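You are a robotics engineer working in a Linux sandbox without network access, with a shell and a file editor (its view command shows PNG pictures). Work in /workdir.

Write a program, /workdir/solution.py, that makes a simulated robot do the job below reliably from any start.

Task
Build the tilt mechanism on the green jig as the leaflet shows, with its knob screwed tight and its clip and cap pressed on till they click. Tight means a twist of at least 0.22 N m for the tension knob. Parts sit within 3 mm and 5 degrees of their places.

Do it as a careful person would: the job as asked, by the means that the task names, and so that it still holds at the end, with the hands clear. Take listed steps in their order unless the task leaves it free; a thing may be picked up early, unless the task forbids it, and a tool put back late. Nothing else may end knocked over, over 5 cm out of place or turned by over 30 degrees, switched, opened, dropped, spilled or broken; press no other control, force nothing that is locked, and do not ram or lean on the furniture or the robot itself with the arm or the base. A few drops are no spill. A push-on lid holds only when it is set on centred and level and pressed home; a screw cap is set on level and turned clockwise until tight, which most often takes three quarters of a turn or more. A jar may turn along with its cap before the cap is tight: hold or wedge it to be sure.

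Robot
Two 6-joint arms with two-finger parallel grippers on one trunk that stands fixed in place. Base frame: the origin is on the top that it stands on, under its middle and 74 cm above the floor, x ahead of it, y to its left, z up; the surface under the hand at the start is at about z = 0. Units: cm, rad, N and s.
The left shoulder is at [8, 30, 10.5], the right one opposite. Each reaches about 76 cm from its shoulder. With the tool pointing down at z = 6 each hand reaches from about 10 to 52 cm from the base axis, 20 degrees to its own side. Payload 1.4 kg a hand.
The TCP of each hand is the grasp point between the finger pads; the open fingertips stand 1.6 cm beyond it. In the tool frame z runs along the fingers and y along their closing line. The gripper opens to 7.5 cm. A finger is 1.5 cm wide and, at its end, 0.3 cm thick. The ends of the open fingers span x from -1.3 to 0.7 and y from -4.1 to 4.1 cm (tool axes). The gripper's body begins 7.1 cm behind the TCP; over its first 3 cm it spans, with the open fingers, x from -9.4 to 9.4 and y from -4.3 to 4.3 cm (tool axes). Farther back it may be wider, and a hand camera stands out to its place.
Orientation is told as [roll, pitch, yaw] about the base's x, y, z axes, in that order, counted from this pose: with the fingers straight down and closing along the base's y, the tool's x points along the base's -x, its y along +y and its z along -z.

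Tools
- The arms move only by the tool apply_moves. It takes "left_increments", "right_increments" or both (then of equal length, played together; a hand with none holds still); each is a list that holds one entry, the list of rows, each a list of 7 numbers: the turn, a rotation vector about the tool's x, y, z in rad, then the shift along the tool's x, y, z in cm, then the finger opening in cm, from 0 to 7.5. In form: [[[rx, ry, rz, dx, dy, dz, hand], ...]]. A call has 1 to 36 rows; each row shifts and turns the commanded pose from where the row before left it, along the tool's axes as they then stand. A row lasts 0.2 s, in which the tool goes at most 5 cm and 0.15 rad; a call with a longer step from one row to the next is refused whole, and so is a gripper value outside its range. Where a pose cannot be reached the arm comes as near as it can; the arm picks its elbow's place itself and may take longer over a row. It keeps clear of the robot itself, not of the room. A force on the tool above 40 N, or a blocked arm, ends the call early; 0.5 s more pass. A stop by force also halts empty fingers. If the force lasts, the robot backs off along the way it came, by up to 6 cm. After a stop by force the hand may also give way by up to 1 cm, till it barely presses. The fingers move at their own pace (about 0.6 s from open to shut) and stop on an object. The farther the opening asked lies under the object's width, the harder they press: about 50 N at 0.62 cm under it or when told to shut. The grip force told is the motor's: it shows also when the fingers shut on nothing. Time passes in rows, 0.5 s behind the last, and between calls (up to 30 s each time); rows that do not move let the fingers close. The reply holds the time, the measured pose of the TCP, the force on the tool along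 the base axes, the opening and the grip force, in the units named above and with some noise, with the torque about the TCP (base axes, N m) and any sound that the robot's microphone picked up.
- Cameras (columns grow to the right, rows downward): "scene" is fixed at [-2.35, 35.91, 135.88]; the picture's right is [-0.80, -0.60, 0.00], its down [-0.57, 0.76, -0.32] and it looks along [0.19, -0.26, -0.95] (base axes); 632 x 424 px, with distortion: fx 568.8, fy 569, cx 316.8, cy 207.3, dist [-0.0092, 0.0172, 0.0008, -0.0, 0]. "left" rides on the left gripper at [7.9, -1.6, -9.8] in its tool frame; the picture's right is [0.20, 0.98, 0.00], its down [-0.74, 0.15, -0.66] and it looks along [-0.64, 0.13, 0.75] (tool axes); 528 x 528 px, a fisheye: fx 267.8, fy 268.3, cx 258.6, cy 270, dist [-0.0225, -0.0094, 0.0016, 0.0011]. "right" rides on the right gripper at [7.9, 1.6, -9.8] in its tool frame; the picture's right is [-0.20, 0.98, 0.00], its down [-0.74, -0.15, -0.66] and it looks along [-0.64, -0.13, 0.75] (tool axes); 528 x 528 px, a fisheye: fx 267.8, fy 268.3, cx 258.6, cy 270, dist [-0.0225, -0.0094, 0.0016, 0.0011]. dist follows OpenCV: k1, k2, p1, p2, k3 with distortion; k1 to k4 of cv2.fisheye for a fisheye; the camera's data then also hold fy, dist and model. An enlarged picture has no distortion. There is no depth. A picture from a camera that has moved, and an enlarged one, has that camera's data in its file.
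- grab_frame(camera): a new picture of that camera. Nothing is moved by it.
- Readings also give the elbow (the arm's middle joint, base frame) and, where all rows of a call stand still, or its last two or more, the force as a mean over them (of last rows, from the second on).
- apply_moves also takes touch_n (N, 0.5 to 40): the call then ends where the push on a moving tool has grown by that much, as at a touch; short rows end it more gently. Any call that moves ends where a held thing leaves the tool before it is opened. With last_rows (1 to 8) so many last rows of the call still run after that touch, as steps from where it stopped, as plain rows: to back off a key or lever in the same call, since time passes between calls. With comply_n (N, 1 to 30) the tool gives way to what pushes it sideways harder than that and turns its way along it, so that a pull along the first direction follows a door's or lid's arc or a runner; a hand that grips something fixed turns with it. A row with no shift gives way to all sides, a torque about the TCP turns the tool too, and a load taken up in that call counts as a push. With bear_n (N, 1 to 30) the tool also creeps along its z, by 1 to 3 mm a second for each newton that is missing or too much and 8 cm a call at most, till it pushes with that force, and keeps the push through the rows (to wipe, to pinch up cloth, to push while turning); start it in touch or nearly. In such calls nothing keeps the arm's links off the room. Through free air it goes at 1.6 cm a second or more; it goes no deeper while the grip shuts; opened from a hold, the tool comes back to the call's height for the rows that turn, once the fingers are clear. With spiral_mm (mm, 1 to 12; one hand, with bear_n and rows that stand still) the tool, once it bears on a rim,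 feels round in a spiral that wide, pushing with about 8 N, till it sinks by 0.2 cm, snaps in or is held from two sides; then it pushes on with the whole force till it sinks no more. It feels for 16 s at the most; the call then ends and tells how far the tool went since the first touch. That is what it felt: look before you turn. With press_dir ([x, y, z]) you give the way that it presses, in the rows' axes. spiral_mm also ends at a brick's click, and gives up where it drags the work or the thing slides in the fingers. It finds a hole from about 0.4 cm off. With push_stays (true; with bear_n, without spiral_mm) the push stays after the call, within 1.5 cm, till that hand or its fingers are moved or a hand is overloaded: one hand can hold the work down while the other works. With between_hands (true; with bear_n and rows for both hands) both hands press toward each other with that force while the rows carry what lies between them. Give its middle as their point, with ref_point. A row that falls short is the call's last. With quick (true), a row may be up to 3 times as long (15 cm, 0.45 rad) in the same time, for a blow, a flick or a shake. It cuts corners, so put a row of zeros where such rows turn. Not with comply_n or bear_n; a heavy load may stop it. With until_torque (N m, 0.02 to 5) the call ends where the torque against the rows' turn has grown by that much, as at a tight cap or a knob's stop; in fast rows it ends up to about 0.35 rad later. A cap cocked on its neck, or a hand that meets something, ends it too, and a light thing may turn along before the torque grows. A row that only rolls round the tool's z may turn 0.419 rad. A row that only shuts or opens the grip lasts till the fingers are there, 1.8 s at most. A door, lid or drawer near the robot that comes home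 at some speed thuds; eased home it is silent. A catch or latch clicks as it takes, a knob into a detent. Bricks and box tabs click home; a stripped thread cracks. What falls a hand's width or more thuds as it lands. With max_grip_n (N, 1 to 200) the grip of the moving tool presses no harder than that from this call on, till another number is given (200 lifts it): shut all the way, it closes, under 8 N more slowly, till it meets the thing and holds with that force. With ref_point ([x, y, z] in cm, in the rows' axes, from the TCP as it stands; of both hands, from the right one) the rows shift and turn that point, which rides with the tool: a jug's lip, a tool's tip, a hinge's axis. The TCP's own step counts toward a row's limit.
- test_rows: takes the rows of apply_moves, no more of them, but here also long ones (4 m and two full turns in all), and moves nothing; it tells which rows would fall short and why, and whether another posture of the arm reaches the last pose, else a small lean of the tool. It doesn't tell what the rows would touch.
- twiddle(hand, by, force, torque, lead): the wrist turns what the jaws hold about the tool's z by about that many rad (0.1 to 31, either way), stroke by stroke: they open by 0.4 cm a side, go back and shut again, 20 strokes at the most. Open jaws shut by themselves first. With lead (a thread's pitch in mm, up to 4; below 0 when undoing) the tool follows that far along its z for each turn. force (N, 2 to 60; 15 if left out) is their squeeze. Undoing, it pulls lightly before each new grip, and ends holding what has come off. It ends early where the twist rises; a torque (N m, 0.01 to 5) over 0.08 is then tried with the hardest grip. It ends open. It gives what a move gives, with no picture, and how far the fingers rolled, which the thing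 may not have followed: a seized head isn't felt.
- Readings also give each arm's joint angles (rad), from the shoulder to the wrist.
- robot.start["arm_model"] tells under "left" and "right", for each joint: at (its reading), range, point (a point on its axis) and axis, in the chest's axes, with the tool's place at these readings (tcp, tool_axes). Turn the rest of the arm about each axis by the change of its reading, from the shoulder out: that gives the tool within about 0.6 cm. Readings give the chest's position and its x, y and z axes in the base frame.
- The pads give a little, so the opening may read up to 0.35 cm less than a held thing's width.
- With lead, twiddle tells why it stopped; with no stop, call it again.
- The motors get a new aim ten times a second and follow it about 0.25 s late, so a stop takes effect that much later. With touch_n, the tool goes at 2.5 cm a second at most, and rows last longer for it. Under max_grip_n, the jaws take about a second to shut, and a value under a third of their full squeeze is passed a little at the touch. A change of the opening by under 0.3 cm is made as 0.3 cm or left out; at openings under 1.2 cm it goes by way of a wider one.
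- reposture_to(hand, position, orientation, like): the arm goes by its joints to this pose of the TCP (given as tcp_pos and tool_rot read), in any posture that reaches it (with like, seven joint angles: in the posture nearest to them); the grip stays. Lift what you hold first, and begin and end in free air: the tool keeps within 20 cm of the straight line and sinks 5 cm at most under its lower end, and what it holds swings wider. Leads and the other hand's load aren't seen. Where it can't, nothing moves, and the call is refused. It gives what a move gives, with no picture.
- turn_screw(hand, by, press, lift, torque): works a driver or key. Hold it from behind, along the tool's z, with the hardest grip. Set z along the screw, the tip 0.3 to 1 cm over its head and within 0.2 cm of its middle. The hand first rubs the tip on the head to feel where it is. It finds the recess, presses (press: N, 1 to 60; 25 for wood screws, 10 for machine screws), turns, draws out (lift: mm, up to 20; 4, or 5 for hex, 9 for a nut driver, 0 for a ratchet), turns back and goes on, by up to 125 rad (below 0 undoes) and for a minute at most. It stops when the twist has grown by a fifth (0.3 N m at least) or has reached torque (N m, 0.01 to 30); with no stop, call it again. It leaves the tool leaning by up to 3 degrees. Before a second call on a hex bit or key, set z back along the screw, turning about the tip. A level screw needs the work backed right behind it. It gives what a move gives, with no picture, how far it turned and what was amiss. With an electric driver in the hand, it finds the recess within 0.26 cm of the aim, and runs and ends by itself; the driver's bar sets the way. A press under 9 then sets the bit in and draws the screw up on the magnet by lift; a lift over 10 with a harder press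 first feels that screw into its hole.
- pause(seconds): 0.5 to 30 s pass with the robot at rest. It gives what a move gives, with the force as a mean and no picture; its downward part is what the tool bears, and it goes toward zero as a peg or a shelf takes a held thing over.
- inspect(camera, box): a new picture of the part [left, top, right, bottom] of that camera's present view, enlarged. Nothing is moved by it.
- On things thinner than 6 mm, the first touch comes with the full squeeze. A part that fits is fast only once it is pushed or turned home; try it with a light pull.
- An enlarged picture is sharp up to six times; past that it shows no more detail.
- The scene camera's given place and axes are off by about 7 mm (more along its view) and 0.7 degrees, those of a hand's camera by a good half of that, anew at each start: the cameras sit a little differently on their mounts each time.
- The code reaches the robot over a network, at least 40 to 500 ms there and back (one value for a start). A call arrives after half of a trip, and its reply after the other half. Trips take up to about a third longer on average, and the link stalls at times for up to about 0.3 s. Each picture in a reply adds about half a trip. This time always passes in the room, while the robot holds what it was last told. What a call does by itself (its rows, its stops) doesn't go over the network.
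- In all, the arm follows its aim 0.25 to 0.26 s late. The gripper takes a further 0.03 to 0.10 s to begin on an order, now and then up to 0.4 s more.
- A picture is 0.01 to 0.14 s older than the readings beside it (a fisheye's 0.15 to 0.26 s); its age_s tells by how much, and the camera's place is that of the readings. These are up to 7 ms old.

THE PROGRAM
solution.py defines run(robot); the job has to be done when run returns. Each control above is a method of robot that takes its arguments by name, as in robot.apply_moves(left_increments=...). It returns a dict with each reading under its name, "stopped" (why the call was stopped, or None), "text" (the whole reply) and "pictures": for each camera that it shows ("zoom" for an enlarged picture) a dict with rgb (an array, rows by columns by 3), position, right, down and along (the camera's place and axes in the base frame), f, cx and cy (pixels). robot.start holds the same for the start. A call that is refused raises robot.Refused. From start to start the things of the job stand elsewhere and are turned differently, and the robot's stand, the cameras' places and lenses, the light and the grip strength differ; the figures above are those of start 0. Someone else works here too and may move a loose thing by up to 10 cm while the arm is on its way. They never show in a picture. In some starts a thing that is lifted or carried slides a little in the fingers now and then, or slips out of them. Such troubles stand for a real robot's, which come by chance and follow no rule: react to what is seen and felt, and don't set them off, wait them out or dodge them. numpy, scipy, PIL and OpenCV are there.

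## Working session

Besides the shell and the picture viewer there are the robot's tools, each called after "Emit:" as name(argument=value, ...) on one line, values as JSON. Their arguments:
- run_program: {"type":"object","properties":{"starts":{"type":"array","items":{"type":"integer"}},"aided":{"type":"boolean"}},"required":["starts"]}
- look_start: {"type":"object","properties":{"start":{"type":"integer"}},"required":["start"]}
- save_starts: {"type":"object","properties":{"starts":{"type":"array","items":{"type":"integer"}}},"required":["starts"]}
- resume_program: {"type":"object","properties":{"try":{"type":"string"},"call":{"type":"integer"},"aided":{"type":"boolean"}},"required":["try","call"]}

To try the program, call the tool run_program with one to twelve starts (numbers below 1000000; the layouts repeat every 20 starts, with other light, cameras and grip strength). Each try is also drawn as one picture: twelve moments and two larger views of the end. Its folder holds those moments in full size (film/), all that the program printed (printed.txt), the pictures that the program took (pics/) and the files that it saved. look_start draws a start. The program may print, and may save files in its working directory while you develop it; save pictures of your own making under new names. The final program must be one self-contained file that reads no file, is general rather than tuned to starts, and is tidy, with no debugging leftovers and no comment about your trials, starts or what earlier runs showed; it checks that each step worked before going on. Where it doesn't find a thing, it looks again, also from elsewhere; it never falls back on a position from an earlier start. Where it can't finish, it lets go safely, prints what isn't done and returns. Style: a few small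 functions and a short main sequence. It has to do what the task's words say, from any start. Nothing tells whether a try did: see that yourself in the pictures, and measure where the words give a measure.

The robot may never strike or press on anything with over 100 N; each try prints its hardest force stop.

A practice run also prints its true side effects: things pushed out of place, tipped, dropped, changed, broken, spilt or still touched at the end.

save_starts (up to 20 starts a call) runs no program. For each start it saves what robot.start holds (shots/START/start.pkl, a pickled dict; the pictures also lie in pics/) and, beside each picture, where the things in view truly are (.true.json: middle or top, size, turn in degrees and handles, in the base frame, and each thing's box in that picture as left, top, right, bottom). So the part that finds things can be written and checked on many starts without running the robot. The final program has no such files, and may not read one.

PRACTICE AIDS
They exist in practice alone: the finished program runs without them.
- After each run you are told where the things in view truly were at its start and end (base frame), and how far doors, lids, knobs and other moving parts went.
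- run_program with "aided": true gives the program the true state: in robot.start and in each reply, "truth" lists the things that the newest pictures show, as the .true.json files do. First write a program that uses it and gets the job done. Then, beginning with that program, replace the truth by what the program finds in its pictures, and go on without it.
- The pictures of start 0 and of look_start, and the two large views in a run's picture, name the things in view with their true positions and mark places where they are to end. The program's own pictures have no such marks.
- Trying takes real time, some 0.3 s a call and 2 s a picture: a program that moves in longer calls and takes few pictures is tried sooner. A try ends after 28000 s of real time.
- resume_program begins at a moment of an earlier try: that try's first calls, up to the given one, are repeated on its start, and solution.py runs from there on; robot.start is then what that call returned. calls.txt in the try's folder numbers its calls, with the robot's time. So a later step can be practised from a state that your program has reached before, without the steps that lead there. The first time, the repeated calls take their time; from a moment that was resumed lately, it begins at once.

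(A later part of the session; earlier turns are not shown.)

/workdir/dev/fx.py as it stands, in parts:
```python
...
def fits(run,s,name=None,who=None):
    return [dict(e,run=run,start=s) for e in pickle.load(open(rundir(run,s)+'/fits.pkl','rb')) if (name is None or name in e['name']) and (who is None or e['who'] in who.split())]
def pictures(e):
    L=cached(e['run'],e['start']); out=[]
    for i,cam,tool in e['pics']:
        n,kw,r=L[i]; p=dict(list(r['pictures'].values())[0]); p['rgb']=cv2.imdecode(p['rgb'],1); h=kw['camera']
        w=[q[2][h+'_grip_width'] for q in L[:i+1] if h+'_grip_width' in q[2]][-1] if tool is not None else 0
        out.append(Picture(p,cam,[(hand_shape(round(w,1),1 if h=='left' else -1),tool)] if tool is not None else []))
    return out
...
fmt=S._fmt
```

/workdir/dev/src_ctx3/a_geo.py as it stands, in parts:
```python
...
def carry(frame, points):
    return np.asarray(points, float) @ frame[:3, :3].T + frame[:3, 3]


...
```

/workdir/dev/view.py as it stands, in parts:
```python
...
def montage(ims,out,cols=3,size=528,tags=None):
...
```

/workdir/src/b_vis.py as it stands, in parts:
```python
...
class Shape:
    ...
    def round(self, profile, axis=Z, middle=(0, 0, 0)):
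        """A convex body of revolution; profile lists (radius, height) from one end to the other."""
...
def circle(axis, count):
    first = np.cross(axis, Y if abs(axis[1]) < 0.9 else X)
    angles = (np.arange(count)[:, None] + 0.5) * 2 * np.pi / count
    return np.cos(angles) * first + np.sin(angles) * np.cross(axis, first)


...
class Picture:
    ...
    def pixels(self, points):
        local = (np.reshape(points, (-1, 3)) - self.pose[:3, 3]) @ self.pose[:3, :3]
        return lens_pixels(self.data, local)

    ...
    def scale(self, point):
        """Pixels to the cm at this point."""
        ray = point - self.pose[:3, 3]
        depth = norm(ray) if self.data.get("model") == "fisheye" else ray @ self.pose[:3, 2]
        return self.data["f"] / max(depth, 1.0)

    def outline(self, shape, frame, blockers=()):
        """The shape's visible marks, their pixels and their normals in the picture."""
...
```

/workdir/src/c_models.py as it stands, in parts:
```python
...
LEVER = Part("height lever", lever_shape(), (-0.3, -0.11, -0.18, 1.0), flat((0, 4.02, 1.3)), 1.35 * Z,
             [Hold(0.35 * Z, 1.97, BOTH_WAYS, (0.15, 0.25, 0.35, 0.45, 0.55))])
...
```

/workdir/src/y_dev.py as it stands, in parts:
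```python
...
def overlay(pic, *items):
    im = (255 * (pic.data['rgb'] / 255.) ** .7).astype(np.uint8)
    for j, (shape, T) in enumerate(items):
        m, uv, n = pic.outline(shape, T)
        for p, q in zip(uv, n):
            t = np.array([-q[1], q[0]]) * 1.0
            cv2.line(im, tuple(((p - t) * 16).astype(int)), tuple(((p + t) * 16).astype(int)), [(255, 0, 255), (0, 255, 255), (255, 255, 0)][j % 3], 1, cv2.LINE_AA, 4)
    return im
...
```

```bash
cd /workdir/src; cat h_hand.py i_job.py y_dev.py z_all.py
```

```text
# ---------------------------------------------------------------- handling a part

FIXED = np.r_[[0.02] * 3, [0.5] * 3]
IN_HAND = np.array([0.01, 0.03, 0.02, 0.15, 0.03, 0.1])
SLID = np.array([0.02, 0.15, 0.04, 0.6, 0.05, 0.6])


def sight(cell, arm, part, guess, reach, spread):
    """Fits a part near its guessed pose in new pictures of the hand camera."""
    arm.rest()
    pictures = close_ups(arm, part, guess, reach)
    fit = locate(part.shape, pictures, guess, spread, reach, blockers=cell.shapes(part))
    fit.pose = part.turned_like(fit.pose, guess)
    note("sight", part.name, fit.share, gap(guess, fit.pose), fit.pose[2, 3])
    show(pictures[-1], (part.shape, fit.pose))
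    return fit


def turned_spread(frame, spread):
    """The covariance, in the outer axes, of a spread that is told in the frame's axes."""
    turn = np.kron(np.eye(2), frame[:3, :3])
    return turn @ np.diag(spread ** 2) @ turn.T


class Load:
    """A part in a hand: its pose in the tool's frame, where it is to go, and the jig's pose as that arm sees it."""

    def __init__(self, part, plan, origin):
        self.part, self.arm, self.hold, self.goal, self.origin = part, plan.arm, plan.hold, plan.goal, origin
        held = inv(self.arm.tool) @ origin
        self.held, self.jig = shifted(held, -Y * carry(held, plan.hold.tips)[1]), np.eye(4)

    @property
    def pose(self):
        return self.arm.tool @ self.held

    def tool_at(self, shift):
        """The tool's pose when the part is this far from its goal."""
        return self.jig @ shifted(self.goal, shift) @ inv(self.held)

    def left(self):
        """How far the part still has to go along its way."""
        return gap(self.pose, self.jig @ self.goal)[3:] @ self.part.way

    def gripped(self):
        return self.arm.width > 0.6 * self.hold.width

    def check(self):
        if not self.gripped():
            raise Trouble(f"the {self.part.name} isn't between the fingers")

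    def refit(self, pictures, others):
        """Finds how the part sits in the fingers; only a clearly better fit shows that it has slid."""
        shape, tool = self.part.shape, self.arm.tool
        fit = refine(shape, pictures, self.pose, turned_spread(tool, IN_HAND), (0.15, 0.1, 0.06, 0.05), others)
        slid = locate(shape, pictures, self.pose, turned_spread(tool, SLID), 0.9, blockers=others)
        note("   refit", fit.share, fit.count, gap(self.held, inv(tool) @ fit.pose), "slid", slid.share, slid.count, gap(self.held, inv(tool) @ slid.pose), "TAKEN" * bool(merit(slid) > 1.4 * merit(fit)))
        if merit(slid) > 1.4 * merit(fit):
            fit = slid
        self.held = inv(tool) @ self.part.turned_like(fit.pose, self.pose)


def hover(cell, part):
    """Brings a hand over the part; where it has been moved, finds it again and plans anew."""
    for _ in range(6):
        find(cell, [part], lookouts(cell))
        if part not in cell.places:
            raise Trouble(f"the {part.name} is nowhere to be seen")
        expected = cell.places[part]
        plan = plan_carry(cell.arms, part, expected, cell.obstacles(part))
        arm = plan.arm
        note("plan", part.name, plan.cost, plan.arm.name, plan.hold.width, heading(cell.places[part] @ plan.grasp @ pose(axes=DOWN)), np.arccos(-plan.grasp[2, 2]), plan.goal[:3, 3])
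        arm.fingers(plan.hold.width + 2.0)
        cell.travel(arm, withdrawn(arm, expected @ plan.grasp))
        arm.rest()
        del cell.places[part]
        place = search(cell, arm, arm.look(), part, examine(arm, part, expected, cell.shapes()))
        if place is not None:
            remember(cell, part, part.turned_like(place, expected))
            note("hover", gap(expected, cell.places[part]))
            if norm(gap(expected, cell.places[part]) * [12, 12, 12, 1, 1, 1]) < 2.5:
                return plan
    raise Trouble(f"the {part.name} keeps turning up elsewhere")


def pick(cell, part):
    """Takes the part up in such a way that it can be brought on."""
    plan = hover(cell, part)
    arm = plan.arm
    arm.settle(backed(cell.places[part] @ plan.grasp, 2.0), 0.3)
    fit = sight(cell, arm, part, cell.places.pop(part), 0.6, part.spread())
    if fit.share < 0.25:
        raise Trouble(f"the {part.name} is no longer under the hand")
    arm.settle(fit.pose @ plan.grasp, 0.1)
    load = cell.load = Load(part, plan, fit.pose)
    arm.fingers(0, max_grip_n=plan.hold.force)
    arm.rest()
    note("grip", arm.width, arm.reply[arm.name + "_gripper_force"], arm.force, load.held[:3, 3])
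    load.check()
    arm.glide(shifted(arm.tool, RAISE * Z))
    arm.rest()
    load.check()
    pictures = close_ups(arm, part, load.pose, 0.5)
    load.refit(pictures, cell.shapes())
    show(pictures[-1], (part.shape, load.pose))
    return load


def let_go(cell):
    """Eases off, opens the fingers a little and draws them back."""
    load, cell.load = cell.load, None
    arm = load.arm
    arm.glide(arm.tool)
    arm.fingers(load.hold.width + 0.9, max_grip_n=200)
    cell.places[load.part] = load.goal
    arm.glide(withdrawn(arm, arm.tool))


def set_down(cell, place):
    """Puts the held part down at this place off the jig."""
    load = cell.load
    load.goal, load.jig = place, np.eye(4)
    cell.travel(load.arm, load.tool_at(RAISE * Z))
    load.arm.settle(load.tool_at(0.1 * Z), 0.15)
    let_go(cell)


def observe(cell, load, point):
    """Finds the jig and the held part in new pictures."""
    arm, part = load.arm, load.part
    arm.rest()
    load.check()
    pictures = [arm.look(), arm.look(point, 4.0)]
    others = [(shape, load.jig @ place) for shape, place in cell.shapes(JIG)]
    seen = refine(JIG.shape, pictures, load.jig, FIXED, (0.4, 0.25, 0.15, 0.1, 0.06, 0.05), others + [(part.shape, load.pose)])
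    load.jig = seen.pose
    note("   jig", seen.share, seen.count, gap(np.eye(4), load.jig))
    load.refit(pictures if part.size > 4 else pictures[::-1], [(shape, load.jig @ place) for shape, place in cell.shapes()])
    load.pictures = pictures


def align(cell, load, shift, focus=np.zeros(3)):
    """Brings the held part to its goal plus shift by sight, so that its point focus is right."""
    across = 1 - 0.7 * np.abs(load.part.way)
    for attempt in range(4):
        observe(cell, load, carry(load.jig @ shifted(load.goal, shift), focus))
        miss = carry(load.pose, focus) - carry(load.jig @ shifted(load.goal, shift), focus)
        note("align", "miss", miss)
        if attempt in (0, 3) or norm(miss * across) < 0.12: show(load.pictures[1], (JIG.shape, load.jig), (load.part.shape, load.pose))
        if attempt and norm(miss * across) < 0.12:
            break
        load.arm.settle(load.tool_at(shift), 0.07, across, 0.7)
    show(load.pictures[0], (JIG.shape, load.jig), (load.part.shape, load.pose)); del load.pictures


def rub(arm, way, angle, reach):
    """Moves the hand to and fro across the way that it pushes."""
    across = rot(way * angle) @ circle(way, 1)[0]
    arm.play([shifted(arm.aim, reach * np.sin(row * np.pi / 4) * across) for row in range(1, 9)])


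def slide_in(load, until=0.0, lag=0.4):
    """Feeds the part along its way till it is that far from its seat, rubbing it free where it catches."""
    arm, way = load.arm, load.part.way
    ahead = arm.error(shifted(arm.tool, way))[3:]
    hanging, rubs = min(0.0, gap(arm.reading, arm.aim)[3:] @ ahead), 0
    for _ in range(70):
        load.check()
        left, behind = load.left() - until, gap(arm.reading, arm.aim)[3:] @ ahead - hanging
        note("   push", left, "lag", behind, "off", gap(load.tool_at(until * -way), arm.tool), arm.force, arm.width)
        if left < 0.1 or rubs == 9 or (left < 0.3 and rubs and behind > lag):
            break
        if behind < lag:
            arm.move(np.r_[0, 0, 0, ahead * min(0.5, lag + 0.15 - behind)], 0.3)
        else:
            rub(arm, ahead / norm(ahead), 1.1 * rubs, 0.25 + 0.04 * rubs)
            rubs += 1
    return left < 0.4


def press(arm, way, most, far):
    """Pushes this way till it clicks, the tool has gone that far or trails its command by most; tells of a click."""
    start, ahead, arm.sounds = arm.tool, arm.error(shifted(arm.tool, way))[3:], []
    for _ in range(30):
        behind, gone = gap(arm.reading, arm.aim)[3:] @ ahead, gap(start, arm.tool)[3:] @ way
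        note("   press", gone, far, "lag", behind, "off", gap(start, arm.tool), arm.force, arm.width)
        if behind > most or gone > far or arm.sounds or not arm.move(np.r_[0, 0, 0, ahead * 0.3], 0.3):
            break
    return any("snap" in sound or "click" in sound for sound in arm.sounds)


# ---------------------------------------------------------------- the steps of the job

TIGHT = 0.55
PROUD = {CLIP: 1.5, KNOB: 0.6, CAP: 0.3}


def feed(cell, load):
    """Aims the held part at its seat and feeds it in; tells whether it has gone in."""
    arm, part = load.arm, load.part
    proud = PROUD.get(part, 0.0)
    arm.glide(load.tool_at(part.before(0.8)), 1.0)
    align(cell, load, part.before(0.35), 8.25 * X * (part is PIN))
    if part is HOUSING:
        if not slide_in(load, 3.0):
            return False
        align(cell, load, 2.9 * Z, -5.7 * X)
    if not slide_in(load, proud):
        return False
    load.clicked = press(arm, part.way, 2.6 if part is CLIP else 0.5, load.left() + 0.5)
    arm.glide(arm.tool)
    observe(cell, load, carry(load.jig, load.goal[:3, 3]))
    note("FED", part.name, load.left(), load.clicked, gap(load.jig @ load.goal, load.pose), judge(part))
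    show(load.pictures[1], (JIG.shape, load.jig), (load.part.shape, load.pose)); del load.pictures
    return load.clicked or load.left() < min(proud, 0.6) + (0.3 if part is CAP else 0.55)


def insert(cell, load):
    """Brings the held part into its seat; where it jams, draws it back and aims again."""
    arm, part = load.arm, load.part
    cell.travel(arm, load.tool_at(part.before(1.3)))
    for _ in range(4):
        if feed(cell, load):
            return
        arm.glide(shifted(arm.tool, (load.left() - norm(part.before(1.3))) * part.way), 0.7)
    raise Trouble(f"the {part.name} doesn't go into its seat")


def circling(cell, load, tool):
    """The tool's pose turned clockwise about the stud, in steps of 0.07 rad, as far as the arm can take it."""
    axis = load.jig @ pose(STUD)
    tools = np.array([axis @ flat(yaw=-0.07 * step) @ inv(axis) @ tool for step in range(40)])
    good = (load.arm.solve(tools)[1] > 0.12) & (clearance(tools, hand_shapes(load.arm, 6.0), cell.obstacles(KNOB)) > 0.5)
    return tools[:np.argmin(np.r_[good, False])]


def nearest(stroke, tool):
    return np.argmin(norm(gap(stroke, tool)[:, :3], axis=1))


def tighten(arm, stroke):
    """Turns on in small steps along the stroke while the twist is high; tells whether the knob got tight."""
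    for count, tool in enumerate(stroke[nearest(stroke, arm.tool) + 1:]):
        arm.trace(tool[None])
        arm.rest()
        note("   twist", arm.torque, gap(arm.reading, arm.aim), arm.width)
        if arm.torque[2] > TIGHT or (count > 1 and arm.torque[2] < TIGHT / 3):
            break
    return arm.torque[2] > TIGHT


def screw(cell, load):
    """Turns the knob down the stud, stroke by stroke, until it is tight."""
    arm = load.arm
    grips = [load.jig @ hand_pose(STUD + 11.6 * Z, yaw, 0.45) @ pose(-TIPS) for yaw in np.arange(-0.6, 2.4, 0.1)]
    stroke = max((circling(cell, load, tool) for tool in grips), key=len)
    note("stroke", len(stroke), heading(stroke[0] @ pose(axes=DOWN)))
    if len(stroke) < 6:
        raise Trouble("the hand can't turn the tension knob")
    first = circling(cell, load, shifted(arm.tool, -0.4 * Z))
    if len(first) > 2:
        arm.trace(first[2::2], until_torque=0.35)
    for _ in range(int(60 / 0.07 / len(stroke))):
        arm.glide(arm.tool)
        arm.fingers(6.0)
        arm.trace(shifted(stroke, 0.3 * Z)[nearest(stroke, arm.tool)::-2])
        arm.fingers(0)
        free = arm.trace(stroke[2::2], until_torque=0.35)
        note("turned", free, arm.torque, gap(arm.reading, arm.aim), arm.width)
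        load.check()
        if not free and tighten(arm, stroke):
            return
    raise Trouble("the tension knob doesn't get tight")


def thumb(cell, load, top):
    """Presses on this point with the shut fingertips; tells whether the part has clicked."""
    arm = load.arm
    arm.fingers(0)
    yaw = heading(arm.tool @ pose(axes=DOWN))
    tools = np.array([load.jig @ hand_pose(top, yaw, lean) @ pose(-TIPS) for lean in np.arange(0.05, 0.6, 0.05)])
    tool = tools[np.argmin(strain(arm, tools, Z, 0.0, cell.obstacles(load.part)) + 0.1 * np.arange(len(tools)))]
    arm.glide(shifted(tool, 2.0 * Z))
    arm.settle(shifted(tool, 0.8 * Z), 0.1)
    clicked = press(arm, -Z, 3.0, 2.0)
    note("THUMB", clicked, gap(tool, arm.tool))
    arm.glide(shifted(arm.tool, 1.5 * Z))
    arm.fingers(load.hold.width + 0.9)
    arm.glide(backed(arm.tool, 5.0))
    return clicked


def confirm(cell, load):
    """Looks whether the part that has been let go sits in its seat."""
    part, seat = load.part, load.jig @ load.goal
    fit = sight(cell, load.arm, part, seat, 0.6, part.spread())
    off = gap(seat, fit.pose)
    note("CONFIRM", part.name, fit.share, off, judge(part))


def build_in(cell, part):
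    """Takes the part, by way of a spot on the table if need be, and fits it."""
    load = pick(cell, part)
    while load.goal[2, 3] < 0.5:
        set_down(cell, load.goal)
        load = pick(cell, part)
    checkpoint(part.name + " held", cell)
    insert(cell, load)
    if part is KNOB:
        screw(cell, load)
    let_go(cell)
    confirm(cell, load)
    if part in (CLIP, CAP) and not load.clicked:
        top = load.goal[:3, 3] + (part.shape.skin[:, 2].max() + 0.1) * Z
        if not any(thumb(cell, load, top) for _ in range(3)):
            raise Trouble(f"the {part.name} doesn't click")


def free_hands(cell):
    """After a mishap, puts back what is still held and lifts the open hands off the work."""
    load = cell.load
    if load and load.gripped():
        load.arm.glide(shifted(load.arm.tool, 2.0 * Z))
        set_down(cell, load.origin)
    cell.load = None
    for arm in cell.arms:
        if arm.tool[2, 3] < 15:
            arm.glide(backed(arm.tool, 4.0))


def install(cell, part):
    for _ in range(3):
        try:
            return build_in(cell, part)
        except Trouble as trouble:
            note("TROUBLE", trouble); print(trouble)
            last = trouble
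            free_hands(cell)
    raise last


def prepare(cell):
    survey(cell)
    for arm in cell.arms:
        study_fingers(arm)
    for arm in cell.arms:
        study_jig(cell, arm)
        note('flaws', arm.flaws / FLAW_SPREAD)
    find(cell, SEARCH_ORDER, lookouts(cell))


def work(cell, todo):
    try:
        if JIG not in cell.places: prepare(cell)
        while todo:
            checkpoint(todo[0].name, cell)
            install(cell, todo[0])
            todo.pop(0)
    except Trouble as trouble:
        print(f"Stopped: {trouble}. Not fitted: {', '.join(part.name for part in todo)}.")
    for arm in cell.arms:
        cell.park(arm)


import pickle as _pk, time as _tm, os as _os
np.set_printoptions(precision=2, suppress=True, linewidth=220)
_T0 = _tm.time(); _LOG = []; _N = [0]
def _fmt(a):
    if isinstance(a, np.ndarray):
        if a.shape == (6,): a = np.r_[np.degrees(a[:3]), a[3:]]
        return '[' + ' '.join(f'{v:.2f}' for v in a.ravel()) + ']'
    return f'{a:.2f}' if isinstance(a, float) else str(a)
def note(*args):
    with open('notes.txt', 'a') as f: f.write(f'{len(_LOG):4d} ' + ' '.join(_fmt(a) for a in args) + '\n')
def overlay(pic, *items):
    im = (255 * (pic.data['rgb'] / 255.) ** .7).astype(np.uint8)
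    for j, (shape, T) in enumerate(items):
        m, uv, n = pic.outline(shape, T)
        for p, q in zip(uv, n):
            t = np.array([-q[1], q[0]]) * 1.0
            cv2.line(im, tuple(((p - t) * 16).astype(int)), tuple(((p + t) * 16).astype(int)), [(255, 0, 255), (0, 255, 255), (255, 255, 0)][j % 3], 1, cv2.LINE_AA, 4)
    return im
def show(pic, *items):
    _os.makedirs('ov', exist_ok=True); _N[0] += 1
    cv2.imwrite(f'ov/{len(_LOG):04d}_{_N[0]:03d}.jpg', overlay(pic, *items)[:, :, ::-1], [1, 92])
class Spy:
    """Logs every call; can first replay the log of an earlier try."""
    def __init__(s, robot, replay=None, upto=0):
        s.robot, s.start, s.old = robot, robot.start, []
        if replay:
            s.start, old = _pk.load(open(replay, 'rb')); s.old = old[:upto]
        s.Refused = getattr(robot, 'Refused', Exception)
    def __getattr__(s, name):
        def call(**kw):
            if len(_LOG) < len(s.old):
                n, k, r = s.old[len(_LOG)]
                assert n == name, (len(_LOG), n, name)
                r = dict(r)
                if r.get('pictures'): r['pictures'] = {c: dict(p, rgb=cv2.imdecode(p['rgb'], 1)) for c, p in r['pictures'].items()}
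            else:
                r = getattr(s.robot, name)(**kw)
            keep = dict(r)
            if r.get('pictures'): keep['pictures'] = {c: dict(p, rgb=cv2.imencode('.png', p['rgb'])[1]) for c, p in r['pictures'].items()}
            _LOG.append((name, kw, keep)); judge.feed(r)
            extra = [l for l in r['text'].split('\n') if not l.startswith(('time', 'left_', 'right_', 'chest', 'left joints allow', 'right joints allow')) and l.strip()]
            if name not in ('grab_frame', 'inspect') and extra: note('   >>', name, ' | '.join(extra)[:300])
            return r
        return call
    def save(s):
        _pk.dump((s.start, _LOG), open('calls.pkl', 'wb'))
        note('real time', _tm.time() - _T0, 'cpu', _tm.process_time())
def _named():
    g = dict(globals()); d = {k: v for k, v in g.items() if isinstance(v, (Part, Shape)) or (isinstance(v, type) and v.__module__ == Part.__module__)}
    for p in PARTS:
        d[p.name + '.shape'] = p.shape
        for i, h in enumerate(p.holds): d[f'{p.name}.{i}'] = h
    return d
def checkpoint(tag, *state):
    ids = {id(v): k for k, v in _named().items()}
    class P(_pk.Pickler):
        def persistent_id(s, o): return 'robot' if isinstance(o, Spy) else ids.get(id(o))
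    _os.makedirs('cp', exist_ok=True); note('CHECKPOINT', tag)
    with open(f'cp/{len(_LOG)}.pkl', 'wb') as f: P(f).dump(state)
def restore(robot, run, call):
    import glob
    d = dict(_named(), robot=robot)
    class U(_pk.Unpickler):
        def persistent_load(s, k): return d[k]
    _LOG.extend([('old', {}, {})] * call)
    return U(open(glob.glob(f'/workdir/runs/{run}*/cp/{call}.pkl')[0], 'rb')).load()
def true_places(start):
    t = {x['name']: x for x in start['truth']}
    jig = pose([*t['mounting plate']['centre'][:2], 0]); out = {}
    for part in PARTS:
        x = t.get(part.name)
        if x is None: continue
        turn, off = {'height lever': (90, 5.4), 'rocker housing': (0, 6.3), 'pivot pin': (90, -3.35), 'pin clip': (90, 0)}.get(part.name, (0, 0))
        out[part] = inv(jig) @ flat([*x['centre'][:2], part.lying], np.radians(x['yaw'] + turn)) @ pose([off, 0, 0])
    return jig, out

class _Judge:
    """True state beside an estimate, in aided runs."""
    base = np.eye(4); truth = {}; jig = None
    def feed(s, r):
        for t in r.get('truth') or []:
            s.truth[t['name']] = t
            if t['name'] == 'mounting plate' and s.jig is None: s.jig = np.array([*t['centre'][:2], 0])
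    def __call__(s, thing, place=None):
        t = s.truth.get(thing.name)
        if t is None or s.jig is None: return ''
        c = np.array(t['centre']) - s.jig
        if place is None: return f"TRUE {_fmt(c)} yaw {t['yaw']} tilt {t['tilt']}"
        T = true_places(dict(truth=[t, dict(name='mounting plate', centre=s.jig)]))[1][thing]
        d = norm(carry(T, thing.middle) - carry(place, thing.middle))
        return f"{'RIGHT' if d < 2 else 'WRONG'} {d:.2f} {np.degrees(wrap(heading(place) - heading(T), 2 * np.pi / thing.symmetry)) if thing.symmetry < 9 else 0:.1f}"
judge = _Judge()
def run(robot):
    spy = Spy(robot); judge.truth = {}; judge.jig = None; judge.feed(robot.start)
    try: job(spy)
    finally: spy.save()

def job(robot):
    work(Cell(robot), list(PARTS))
```

```bash
cd /workdir/dev; ls; for f in lg.py ov.py t2.py cap.py fx.py; do echo "## $f"; cat $f; done
```

```text
base.py
c5.pkl
c5b.pkl
c5c.pkl
cal7.pkl
cap.py
dbg.py
e1.py
e2.py
e3.py
e4.py
f1.py
f2.py
fx.py
geo.py
kin.py
l1.py
lg.py
m1.py
m10.py
m2.py
m3.py
m4.py
m5.py
m6.py
m7.py
m8.py
m9.py
meas.py
mk.sh
ov.py
pfit.py
s1.py
s2.py
s3.py
src_ctx2
src_ctx3
t1.py
t2.py
t3.pkl
t3.py
t4.py
t5.py
t6.py
t7.py
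t8.py
tmpjig.py
view.py
vis.py
## lg.py
import sys,json,glob,pickle,time; sys.path.insert(0,'/workdir')
from solution import *
import solution as S
def rundir(run,start=None): return sorted(glob.glob(f'/workdir/runs/{int(run):03d}_start{"*" if start is None else start}'))[0]
def calls(run,start=None): return pickle.load(open(rundir(run,start)+'/calls.pkl','rb'))
def reading(r,h): return pose(r[h+'_tcp_pos'],Rotation.from_euler('xyz',r[h+'_tool_rot']).as_matrix()@DOWN)
def dump(run,a,b,start=None,h=None):
    st,L=calls(run,start); prev={k:reading(L[a-1][2],k) for k in('left','right')}
    for i in range(a,b):
        n,kw,r=L[i]
        if n in('grab_frame','inspect'): continue
        hh=h or ('left' if 'left_increments' in kw else 'right' if 'right_increments' in kw else hh)
        T=prev[hh].copy(); rows=kw.get(hh+'_increments',[[]])[0]
        for row in rows: T=T@pose(row[3:6],rot(row[:3]))
        N=reading(r,hh)
        print(i+1,n[:5],len(rows),'cmd',S._fmt(gap(prev[hh],T)),'got',S._fmt(gap(prev[hh],N)),'F',r[hh+'_ft_force'],r[hh+'_wrist_torque'],'w',r[hh+'_grip_width'],'t',r['time'],'STOP' if r['stopped'] else ''); prev[hh]=N
def ortho(pic,origin,u,v,ur,vr,k,g=0.5):
    """picture of the plane origin + a*u + b*v, with grid ticks"""
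    a=np.arange(ur[0],ur[1],1/k); b=np.arange(vr[1],vr[0],-1/k); A,B=np.meshgrid(a,b)
    P=np.array(origin,float)+A[...,None]*np.array(u,float)+B[...,None]*np.array(v,float)
    im=sample(pic.data['rgb'],pic.pixels(P).reshape(*A.shape,2)); im=(255*(im/255.)**g).astype(np.uint8)
    for t in np.arange(np.ceil(ur[0]*2)/2,ur[1],.5):
        x=int((t-ur[0])*k); im[::6,x]=(255,0,255) if t%1==0 else (0,255,255)
        if t%1==0: cv2.putText(im,f'{t:.0f}',(x+2,im.shape[0]-4),0,.45,(255,255,0),1)
    for t in np.arange(np.ceil(vr[0]*2)/2,vr[1],.5):
        y=min(int((vr[1]-t)*k),im.shape[0]-1); im[y,::6]=(255,0,255) if t%1==0 else (0,255,255)
        if t%1==0: cv2.putText(im,f'{t:.0f}',(2,y-2),0,.45,(255,255,0),1)
    return im
if __name__=='__main__': dump(int(sys.argv[1]),int(sys.argv[2]),int(sys.argv[3]),sys.argv[5] if len(sys.argv)>5 else None,sys.argv[4])
## ov.py
"""ov.py RUN[:START] cols size FROM-TO|N ... : montage of overlays by call number"""
import sys,glob,cv2,os
sys.path.insert(0,'/workdir/dev')
from view import montage
run,*st=sys.argv[1].split(':')
d=sorted(glob.glob(f'/workdir/runs/{int(run):03d}_start{st[0] if st else "*"}'))[0] if run!='w' else '/tmp/w'
fs=[]
for a in sys.argv[4:]:
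    lo,hi=(a.split('-')+[a])[:2]
    fs+=[f for f in sorted(glob.glob(d+'/ov/*.jpg')) if int(lo)<=int(os.path.basename(f)[:4])<=int(hi)]
montage([cv2.imread(f)[:,:,::-1] for f in fs],'/workdir/pics/a.png',int(sys.argv[2]),int(sys.argv[3]),[os.path.basename(f)[:4] for f in fs]); print(len(fs))
## t2.py
import sys,json,glob,pickle,time; sys.path.insert(0,'/workdir')
from solution import *
class Rb: pass
def fake(s):
    rb=Rb(); rb.start=pickle.load(open(f'/workdir/shots/{s}/start.pkl','rb')); rb.start['truth']=json.load(open(glob.glob(f'/workdir/shots/{s}/pics/*scene*.true.json')[0]))['things']
    cell=Cell(rb); jig,pl=true_places(rb.start); cell.take_origin(jig)
    for k,v in pl.items(): remember(cell,k,v)
    for t in rb.start['truth']:
        T=cell.base@flat([*t['centre'][:2],0],np.radians(t['yaw']+90))
        if 'leaflet' in t['name']: cell.fixtures[LEAFLET]=T
        if 'box' in t['name']: cell.fixtures[Shape().block((-t['size'][1]/2,t['size'][1]/2),(-t['size'][0]/2,t['size'][0]/2),(0,10))]=T
    return cell
if __name__=='__main__':
  for s in map(int,sys.argv[1:]) if sys.argv[1:] else range(20):
    cell=fake(s); out=[]; t=time.time()
    for part in PARTS:
        txt=part.name.split()[1][:4]
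        while part in cell.places:
            try: p=plan_carry(cell.arms,part,cell.places[part],cell.obstacles(part))
            except Trouble: txt+=' XXXXX'; break
            txt+=f' {p.cost:.1f}{p.arm.name[0]}{np.arctan2(-p.grasp[0,2]*np.cos(heading(p.grasp@pose(axes=DOWN)))-p.grasp[1,2]*np.sin(heading(p.grasp@pose(axes=DOWN))),-p.grasp[2,2])*-100:.0f}'+('*' if p.hold.cost else '')
            if norm(p.goal[:3,3]-part.seat[:3,3])<.01: break
            cell.places[part]=p.goal
        out.append(txt)
        cell.places[part]=part.seat
    print(f'{s:2d}','|'.join(out),round(time.time()-t),flush=True)
## cap.py
"""cap.py RUN START: replays a run with its own solution.py and stores every locate/refine top-level call"""
import sys,glob,pickle,importlib.util,os,numpy as np,inspect
d=sorted(glob.glob(f'/workdir/runs/{int(sys.argv[1]):03d}_start{sys.argv[2]}'))[0]
os.makedirs('/tmp/w'+sys.argv[2],exist_ok=True); os.chdir('/tmp/w'+sys.argv[2])
spec=importlib.util.spec_from_file_location('old',d+'/solution.py'); O=importlib.util.module_from_spec(spec); sys.modules['old']=O; spec.loader.exec_module(O)
O.show=lambda *a:None; O.checkpoint=lambda *a:None; O.note=lambda *a:None
names={id(t.shape):t.name for t in O.PARTS+[O.JIG]}; out=[]
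def pack(pics):
    r=[]
    for p in pics:
        idx=[i for i,e in enumerate(O._LOG) if e[2].get('pictures') and any(q.get('f')==p.data['f'] and q.get('cx')==p.data['cx'] and np.array_equal(q['position'],p.data['position']) for q in e[2]['pictures'].values())][-1]
        r.append((idx,p.pose,p.blockers[0][1] if p.blockers else None))
    return r
def wrap(fn):
    def f(shape,pics,frame,spread,*a,**k):
        fit=fn(shape,pics,frame,spread,*a,**k); who=inspect.stack()[1].function
        if who=='<genexpr>': who=inspect.stack()[2].function
        if who!='locate' and id(shape) in names:
            bl=k.get('blockers',a[1] if fn.__name__=='refine' and len(a)>1 else a[2] if len(a)>2 else ())
            out.append(dict(call=len(O._LOG),who=who,fn=fn.__name__,name=names[id(shape)],pics=pack(pics),guess=frame,spread=spread,fit=fit.pose,share=fit.share,known=[(names[id(s)],T) for s,T in bl if id(s) in names],truth=dict(O.judge.truth),jig=O.judge.jig))
        return fit
    return f
O.locate=wrap(O.locate); O.refine=wrap(O.refine)
class Rb:
    start=None
    def __getattr__(s,n): raise SystemExit
rb=Rb(); rb.Refused=Exception
spy=O.Spy(rb,d+'/calls.pkl',10**6); rb.start=spy.start; O.judge.feed(spy.start)
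try: O.job(spy)
except (SystemExit,AssertionError) as e: print('ended',len(O._LOG),repr(e))
pickle.dump(out,open(d+'/fits.pkl','wb')); print(len(out),len(O._LOG),len(spy.old))
## fx.py
from lg import *
from view import montage
import functools
S.note=lambda *a:None; S.show=lambda *a:None
TH={t.name:t for t in PARTS+[JIG]}
@functools.lru_cache(4)
def cached(run,s): return calls(run,s)[1]
def fits(run,s,name=None,who=None):
    return [dict(e,run=run,start=s) for e in pickle.load(open(rundir(run,s)+'/fits.pkl','rb')) if (name is None or name in e['name']) and (who is None or e['who'] in who.split())]
def pictures(e):
    L=cached(e['run'],e['start']); out=[]
    for i,cam,tool in e['pics']:
        n,kw,r=L[i]; p=dict(list(r['pictures'].values())[0]); p['rgb']=cv2.imdecode(p['rgb'],1); h=kw['camera']
        w=[q[2][h+'_grip_width'] for q in L[:i+1] if h+'_grip_width' in q[2]][-1] if tool is not None else 0
        out.append(Picture(p,cam,[(hand_shape(round(w,1),1 if h=='left' else -1),tool)] if tool is not None else []))
    return out
def known(e): return [(TH[n].shape,T) for n,T in e['known']]
def true_pose(e,name=None):
    t=e['truth'][name or e['name']]; th=TH[t['name']]
    T=true_places(dict(truth=[t,dict(name='mounting plate',centre=e['jig'])]))[1][th]
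    T[2,3]=t['foot_top_z'][0] if th is not PIN else t['centre'][2]
    return T
fmt=S._fmt
```

```bash
cd /workdir/dev; cat view.py; python3 - <<'E'
from fx import *
for s in (102,110,118):
    for e in fits(20,s,'lever'):
        if e['who'] in ('examine',) and e['pics'][0][2] is None: continue
        print(s,e['call'],e['who'],e['fn'],round(e['share'],2),fmt(e['fit'][:3,3]),len(e['pics']))
        if e['call']>260: break
e=fits(20,110,'lever')[0]; print(e['truth']['height lever'])
E
```

```text
import pickle,sys,cv2,numpy as np,re,glob
def load(run,name='log.pkl'):
    return pickle.load(open(glob.glob(f'/workdir/runs/{int(run):03d}_*/**/{name}',recursive=True)[0],'rb'))
def montage(ims,out,cols=3,size=528,tags=None):
    o=[]
    for i,im in enumerate(ims):
        h,w=im.shape[:2]; k=size/max(h,w); im=cv2.resize(im,None,fx=k,fy=k,interpolation=cv2.INTER_AREA if k<1 else cv2.INTER_CUBIC)
        c=np.zeros((size,size,3),np.uint8); c[:im.shape[0],:im.shape[1]]=im[:size,:size]
        if tags: cv2.putText(c,tags[i],(4,16),0,0.5,(255,0,255),1,cv2.LINE_AA)
        o.append(c)
    while len(o)%cols: o.append(np.zeros_like(o[0]))
    cv2.imwrite(out,np.vstack([np.hstack(o[i:i+cols]) for i in range(0,len(o),cols)])[:,:,::-1])
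def gam(im,g=0.6): return (255*(im/255.)**g).astype(np.uint8)
if __name__=='__main__':
    L=load(sys.argv[1]); S=[e for e in L if re.search(sys.argv[2],e['tag'])]
    montage([gam(e['pic']['rgb'],0.7) for e in S],'/workdir/pics/a.png',int(sys.argv[3]) if len(sys.argv)>3 else 3,int(sys.argv[4]) if len(sys.argv)>4 else 528,[e['tag'] for e in S])
102 137 examine locate 0.59 [-7.76 37.35 0.02] 1
102 137 examine locate 0.46 [-2.03 46.22 -0.07] 1
102 138 examine locate 0.59 [-7.75 37.36 0.01] 1
102 138 examine locate 0.46 [-2.10 46.10 -0.04] 1
102 139 examine locate 0.17 [7.83 54.75 0.01] 1
102 139 examine locate 0.27 [-1.96 45.48 -0.00] 1
102 142 sight locate 0.62 [-7.88 37.34 0.06] 1
102 149 refit refine 0.65 [-8.02 37.19 2.46] 1
102 149 refit locate 0.75 [-8.08 37.10 2.57] 1
102 161 examine locate 0.66 [-17.99 4.11 0.00] 1
102 161 examine locate 0.48 [-25.17 -3.14 0.00] 1
102 162 examine locate 0.67 [-18.00 4.11 -0.00] 1
102 162 examine locate 0.39 [-25.98 -4.63 -0.00] 1
102 166 sight locate 0.62 [-18.05 4.10 -0.06] 2
102 175 refit refine 0.54 [-18.04 4.08 2.35] 2
102 175 refit locate 0.55 [-18.04 4.09 2.35] 2
102 180 refit refine 0.39 [0.04 4.15 3.62] 2
102 180 refit locate 0.61 [-0.16 4.13 4.11] 2
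102 185 refit refine 0.6 [-0.20 4.06 2.66] 2
102 185 refit locate 0.61 [-0.20 4.05 2.66] 2
102 190 refit refine 0.6 [-0.23 3.93 2.98] 2
102 190 refit locate 0.61 [-0.23 3.93 2.98] 2
102 202 refit refine 0.55 [-0.24 3.91 1.43] 2
102 202 refit locate 0.54 [-0.24 3.91 1.43] 2
102 207 sight locate 0.65 [0.04 3.98 1.08] 1
110 139 examine locate 0.62 [1.48 46.72 -0.03] 1
110 139 examine locate 0.33 [11.08 44.40 0.03] 1
110 140 examine locate 0.6 [1.34 46.75 -0.02] 1
110 140 examine locate 0.34 [11.15 44.36 -0.02] 1
110 141 examine locate 0.16 [20.57 40.60 -0.01] 1
110 141 examine locate 0.18 [8.66 46.30 -0.02] 1
110 142 examine locate 0.49 [13.38 15.94 0.03] 1
110 142 examine locate 0.49 [13.12 7.03 0.02] 1
110 143 examine locate 0.42 [12.88 23.26 -0.01] 1
110 143 examine locate 0.49 [13.24 11.36 0.03] 1
110 146 sight locate 0.76 [1.40 46.70 -0.09] 1
110 156 refit refine 0.6 [1.27 46.58 2.08] 1
110 156 refit locate 0.69 [1.09 46.63 2.02] 1
110 172 examine locate 0.5 [-10.02 20.52 0.03] 1
110 172 examine locate 0.41 [-9.90 30.71 0.00] 1
110 173 examine locate 0.52 [-10.01 20.56 0.12] 1
110 173 examine locate 0.33 [-10.14 31.67 -0.01] 1
110 175 examine locate 0.13 [-0.27 39.31 0.00] 2
110 175 examine locate 0.14 [-7.42 31.63 0.01] 2
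110 179 sight locate 0.66 [-9.99 20.45 0.12] 2
110 187 refit refine 0.61 [-9.97 20.31 2.58] 2
110 187 refit locate 0.66 [-9.98 20.30 2.67] 2
110 192 refit refine 0.57 [0.05 3.91 3.56] 2
110 192 refit locate 0.66 [-0.14 3.92 3.47] 2
110 197 refit refine 0.56 [-0.21 4.15 2.65] 2
110 197 refit locate 0.63 [-0.40 4.16 2.56] 2
110 207 refit refine 0.6 [-0.17 4.16 1.20] 2
110 207 refit locate 0.6 [-0.37 4.18 1.08] 2
110 212 sight locate 0.53 [-0.22 4.07 0.96] 1
118 104 examine locate 0.26 [18.56 65.32 0.00] 1
118 104 examine locate 0.37 [25.32 65.27 -0.02] 1
118 105 examine locate 0.69 [0.36 35.10 0.02] 1
118 105 examine locate 0.45 [10.82 34.57 -0.01] 1
118 106 examine locate 0.17 [22.89 30.81 -0.01] 1
118 106 examine locate 0.2 [8.29 34.36 -0.02] 1
118 156 examine locate 0.69 [1.44 34.84 0.01] 1
118 156 examine locate 0.51 [11.84 34.30 0.00] 1
118 157 examine locate 0.67 [1.68 34.83 0.02] 1
118 157 examine locate 0.5 [11.86 34.31 -0.02] 1
118 158 examine locate 0.15 [24.72 32.41 -0.00] 1
118 158 examine locate 0.29 [10.06 33.34 -0.01] 1
118 161 sight locate 0.79 [1.28 34.78 0.12] 1
118 170 refit refine 0.66 [1.32 34.80 2.53] 1
118 170 refit locate 0.75 [1.05 34.81 2.56] 1
118 182 examine locate 0.58 [-18.02 4.70 0.02] 1
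118 182 examine locate 0.33 [-26.39 -2.86 -0.00] 1
118 183 examine locate 0.56 [-18.01 4.70 0.02] 1
118 183 examine locate 0.44 [-26.64 -3.42 0.01] 1
118 185 examine locate 0.28 [-33.20 -12.83 0.00] 2
118 185 examine locate 0.34 [-25.16 -2.56 -0.00] 2
118 190 sight locate 0.7 [-18.05 4.62 0.11] 2
118 199 refit refine 0.75 [-18.60 4.74 2.33] 2
118 199 refit locate 0.77 [-18.60 4.73 2.34] 2
118 204 refit refine 0.53 [-0.22 4.12 3.24] 2
118 204 refit locate 0.7 [-0.47 4.13 3.45] 2
118 210 refit refine 0.66 [-0.17 4.12 2.95] 2
118 210 refit locate 0.66 [-0.24 4.12 3.00] 2
118 216 refit refine 0.67 [-0.19 3.99 2.99] 2
118 216 refit locate 0.68 [-0.32 4.00 3.09] 2
118 232 refit refine 0.68 [-0.46 4.04 3.18] 2
118 232 refit locate 0.69 [-0.56 4.05 3.25] 2
118 238 refit refine 0.66 [-0.22 4.08 2.93] 2
118 238 refit locate 0.67 [-0.33 4.08 3.01] 2
118 254 refit refine 0.69 [-0.42 4.20 3.26] 2
118 254 refit locate 0.67 [-0.50 4.20 3.32] 2
118 260 refit refine 0.69 [-0.13 4.07 2.86] 2
118 260 refit locate 0.7 [-0.17 4.07 2.89] 2
118 276 refit refine 0.68 [-0.53 4.07 3.27] 2
{'name': 'height lever', 'centre': [49.1, 53.2, 0.7], 'size': [2.9, 17.1, 1.4], 'yaw': 77.0, 'tilt': 0, 'foot_top_z': [0.0, 1.4]}
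```

```bash
cd /workdir/dev; python3 - <<'E'
from fx import *
ims=[];tags=[]
for s,c in ((102,142),(102,166),(110,146),(110,179),(118,161),(118,190)):
    e=[e for e in fits(20,s,'lever','sight') if e['call']==c][0]
    p=pictures(e)[-1]
    ims.append(S.overlay(p,(LEVER.shape,e['fit']))); tags.append(f'{s} {c}')
montage(ims,'/workdir/pics/a.png',3,600,tags)
E
```

```text
(no output)
```

View /workdir/pics/a.png

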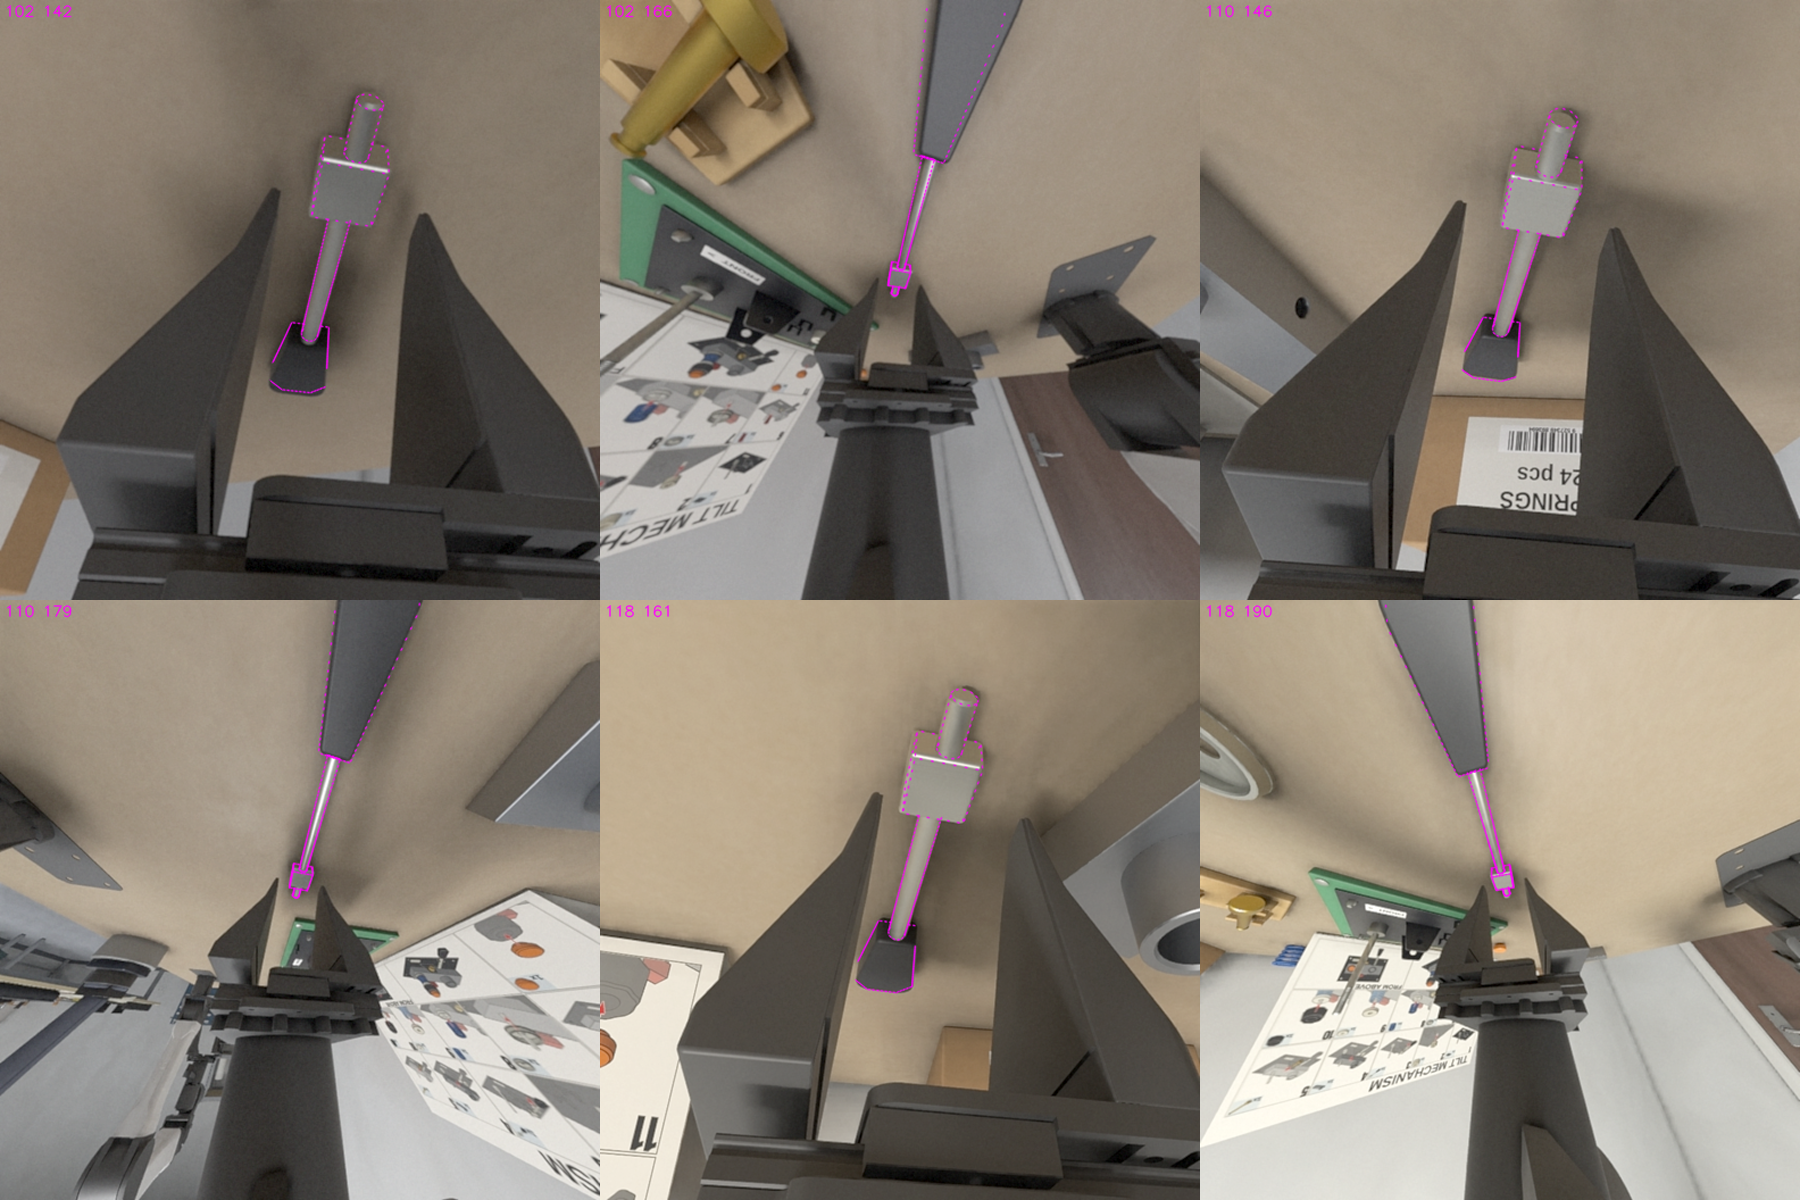

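```bash
cd /workdir/dev; cat pfit.py; python3 - <<'E'
from fx import *
ims=[];tags=[]
def crop(p,T,pt,r=2.6,items=()):
    c=p.pixels(carry(T,pt))[0]; h=r*p.scale(carry(T,pt)); k=300/h
    M=np.array([[k,0,300-k*c[0]],[0,k,300-k*c[1]]])
    im=cv2.warpAffine((255*(p.data['rgb']/255.)**.8).astype(np.uint8),M,(600,600),flags=cv2.INTER_CUBIC)
    for sh,TT in items:
        m,uv,n=p.outline(sh,TT)
        for q in uv: cv2.circle(im,tuple(((M@np.r_[q,1])*16).astype(int)),20,(255,0,255),-1,cv2.LINE_AA,4)
    return im
for s,c,w in ((102,142,'sight'),(102,166,'sight'),(110,146,'sight'),(118,204,'refit'),(118,210,'refit'),(110,197,'refit')):
    e=[e for e in fits(20,s,'lever',w) if e['call']==c][-1]
    p=max(pictures(e),key=lambda p:p.data['f'])
    ims.append(crop(p,e['fit'],(0,0,.7),3.2,[(LEVER.shape,e['fit'])])); tags.append(f'{s} {c}')
montage(ims,'/workdir/pics/a.png',3,600,tags)
E
```

```text
for f in 'geo vis dbg'.split(): exec(open(f+'.py').read())
def fingers(w):
    hand=Shape()
    for s in(-1,1):
        def at(x,out,z): return np.array([x,s*(w/2+out),z])
        hand.line(at(.5,0,1.6),at(-.48,0,1.6),pitch=.1).line(at(-.48,0,1.6),at(-2.51,0,-.9),pitch=.15).line(at(.66,0,1.6),at(.66,.26,1.6),pitch=.08)
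        hand.line(at(.7,.31,1.4),at(.7,.754,-1.164),pitch=.15).line(at(.7,.754,-1.164),at(.77,1.449,-3),pitch=.15)
        hand.solid([at(x,o,z) for z,xs,os in[(1.6,(-.48,.66),(0,.26)),(-1.16,(-2.72,.7),(0,.75))] for x in xs for o in os])
        hand.solid([at(x,o,z) for z,xs,os in[(-1.16,(-2.72,.7),(0,.75)),(-6,(-9,.75),(.2,2.6))] for x in xs for o in os])
    return hand.block((-9.5,.7),(-4.3,4.3),(-9,-6.4))
def pfit(make,par,free,views,Ts,reaches=(.2,.12,.08,.05,.04),spread=[.05]*3+[1]*3):
    """views: [(pose index, Picture)]"""
    par=dict(par); Ts=list(Ts); T0=list(Ts); p0=dict(par)
    for reach in reaches:
      for rep in range(2):
        sh=make(par); sh2=[make({**par,k:par[k]+1e-5}) for k in free]; nf=len(free); n=nf+6*len(Ts)
        H=np.diag(np.r_[[1/.3**2]*nf,np.tile(np.array(spread)**-2.,len(Ts))]); b=-H@np.r_[[par[k]-p0[k] for k in free],np.ravel([gap(a,c) for a,c in zip(T0,Ts)])]; allm=[]
        for i,p in views:
            T=Ts[i]; eye=carry(inv(T),p.pose[:3,3]); full=sh.edges(eye); m,uv,nr=p.outline(sh,T)
            if not len(m): continue
            idx=np.argmin(((m[:,None,:6]-full[None,:,:6])**2).sum(2),1)
            win=max(2,reach*p.scale(T[:3,3])); off,g=p.find_edges(uv,nr,m[:,6:],win); w=np.clip((g-.015)/.06,0,1)
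            Jm=np.zeros((len(m),n))
            for j,s2 in enumerate(sh2):
                e2=s2.edges(eye)
                if len(e2)==len(full): Jm[:,j]=((p.pixels(carry(T,e2[idx,:3]))-uv)*nr).sum(1)/1e-5
            for j,st in enumerate(1e-5*np.eye(6)): Jm[:,nf+6*i+j]=((p.pixels(carry(nudged(T,st),m[:,:3]))-uv)*nr).sum(1)/1e-5
            sl=max(.6,.3*win); tr=w/(1+(off/sl)**2)**2/(3*sl)**2
            H+=Jm.T@(Jm*tr[:,None]); b+=Jm.T@(off*tr); allm.append(w*(abs(off)<1))
        x=np.linalg.solve(H,b)
        for j,k in enumerate(free): par[k]+=x[j]
        Ts=[nudged(T,x[nf+6*i:nf+6*i+6]) for i,T in enumerate(Ts)]
    sd=np.sqrt(np.diag(inv(H)))
    print(' '.join(f'{k}={par[k]:.3f}({sd[j]:.2f})' for j,k in enumerate(free)),'share',np.round([a.mean() for a in allm],2))
    return par,Ts
def pics_of(L,tags,mount):
    out=[]
    for t in tags:
        e=L[t]; p=Picture(e['pic']); p.pose=shifted(p.pose,e['T'][:3,:3]@mount); p.blockers=[(fingers(e['w']),e['T'])]; out.append(p)
    return out
def start_fit(sh,p,T,reach=2.5,yaws=(0,)):
    ray=T[:3,3]-p.pose[:3,3]
    c=slide(sh,p,[shifted(T,ray*k)@flat((0,0,0),y) for k in(-.08,-.04,0,.04,.08) for y in yaws],reach)
    return max((refine(sh,[p],C,[.04,.04,.04,1,1,1],(.3,.2,.12,.08,.05)) for C in c),key=lambda f:f.share)
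```

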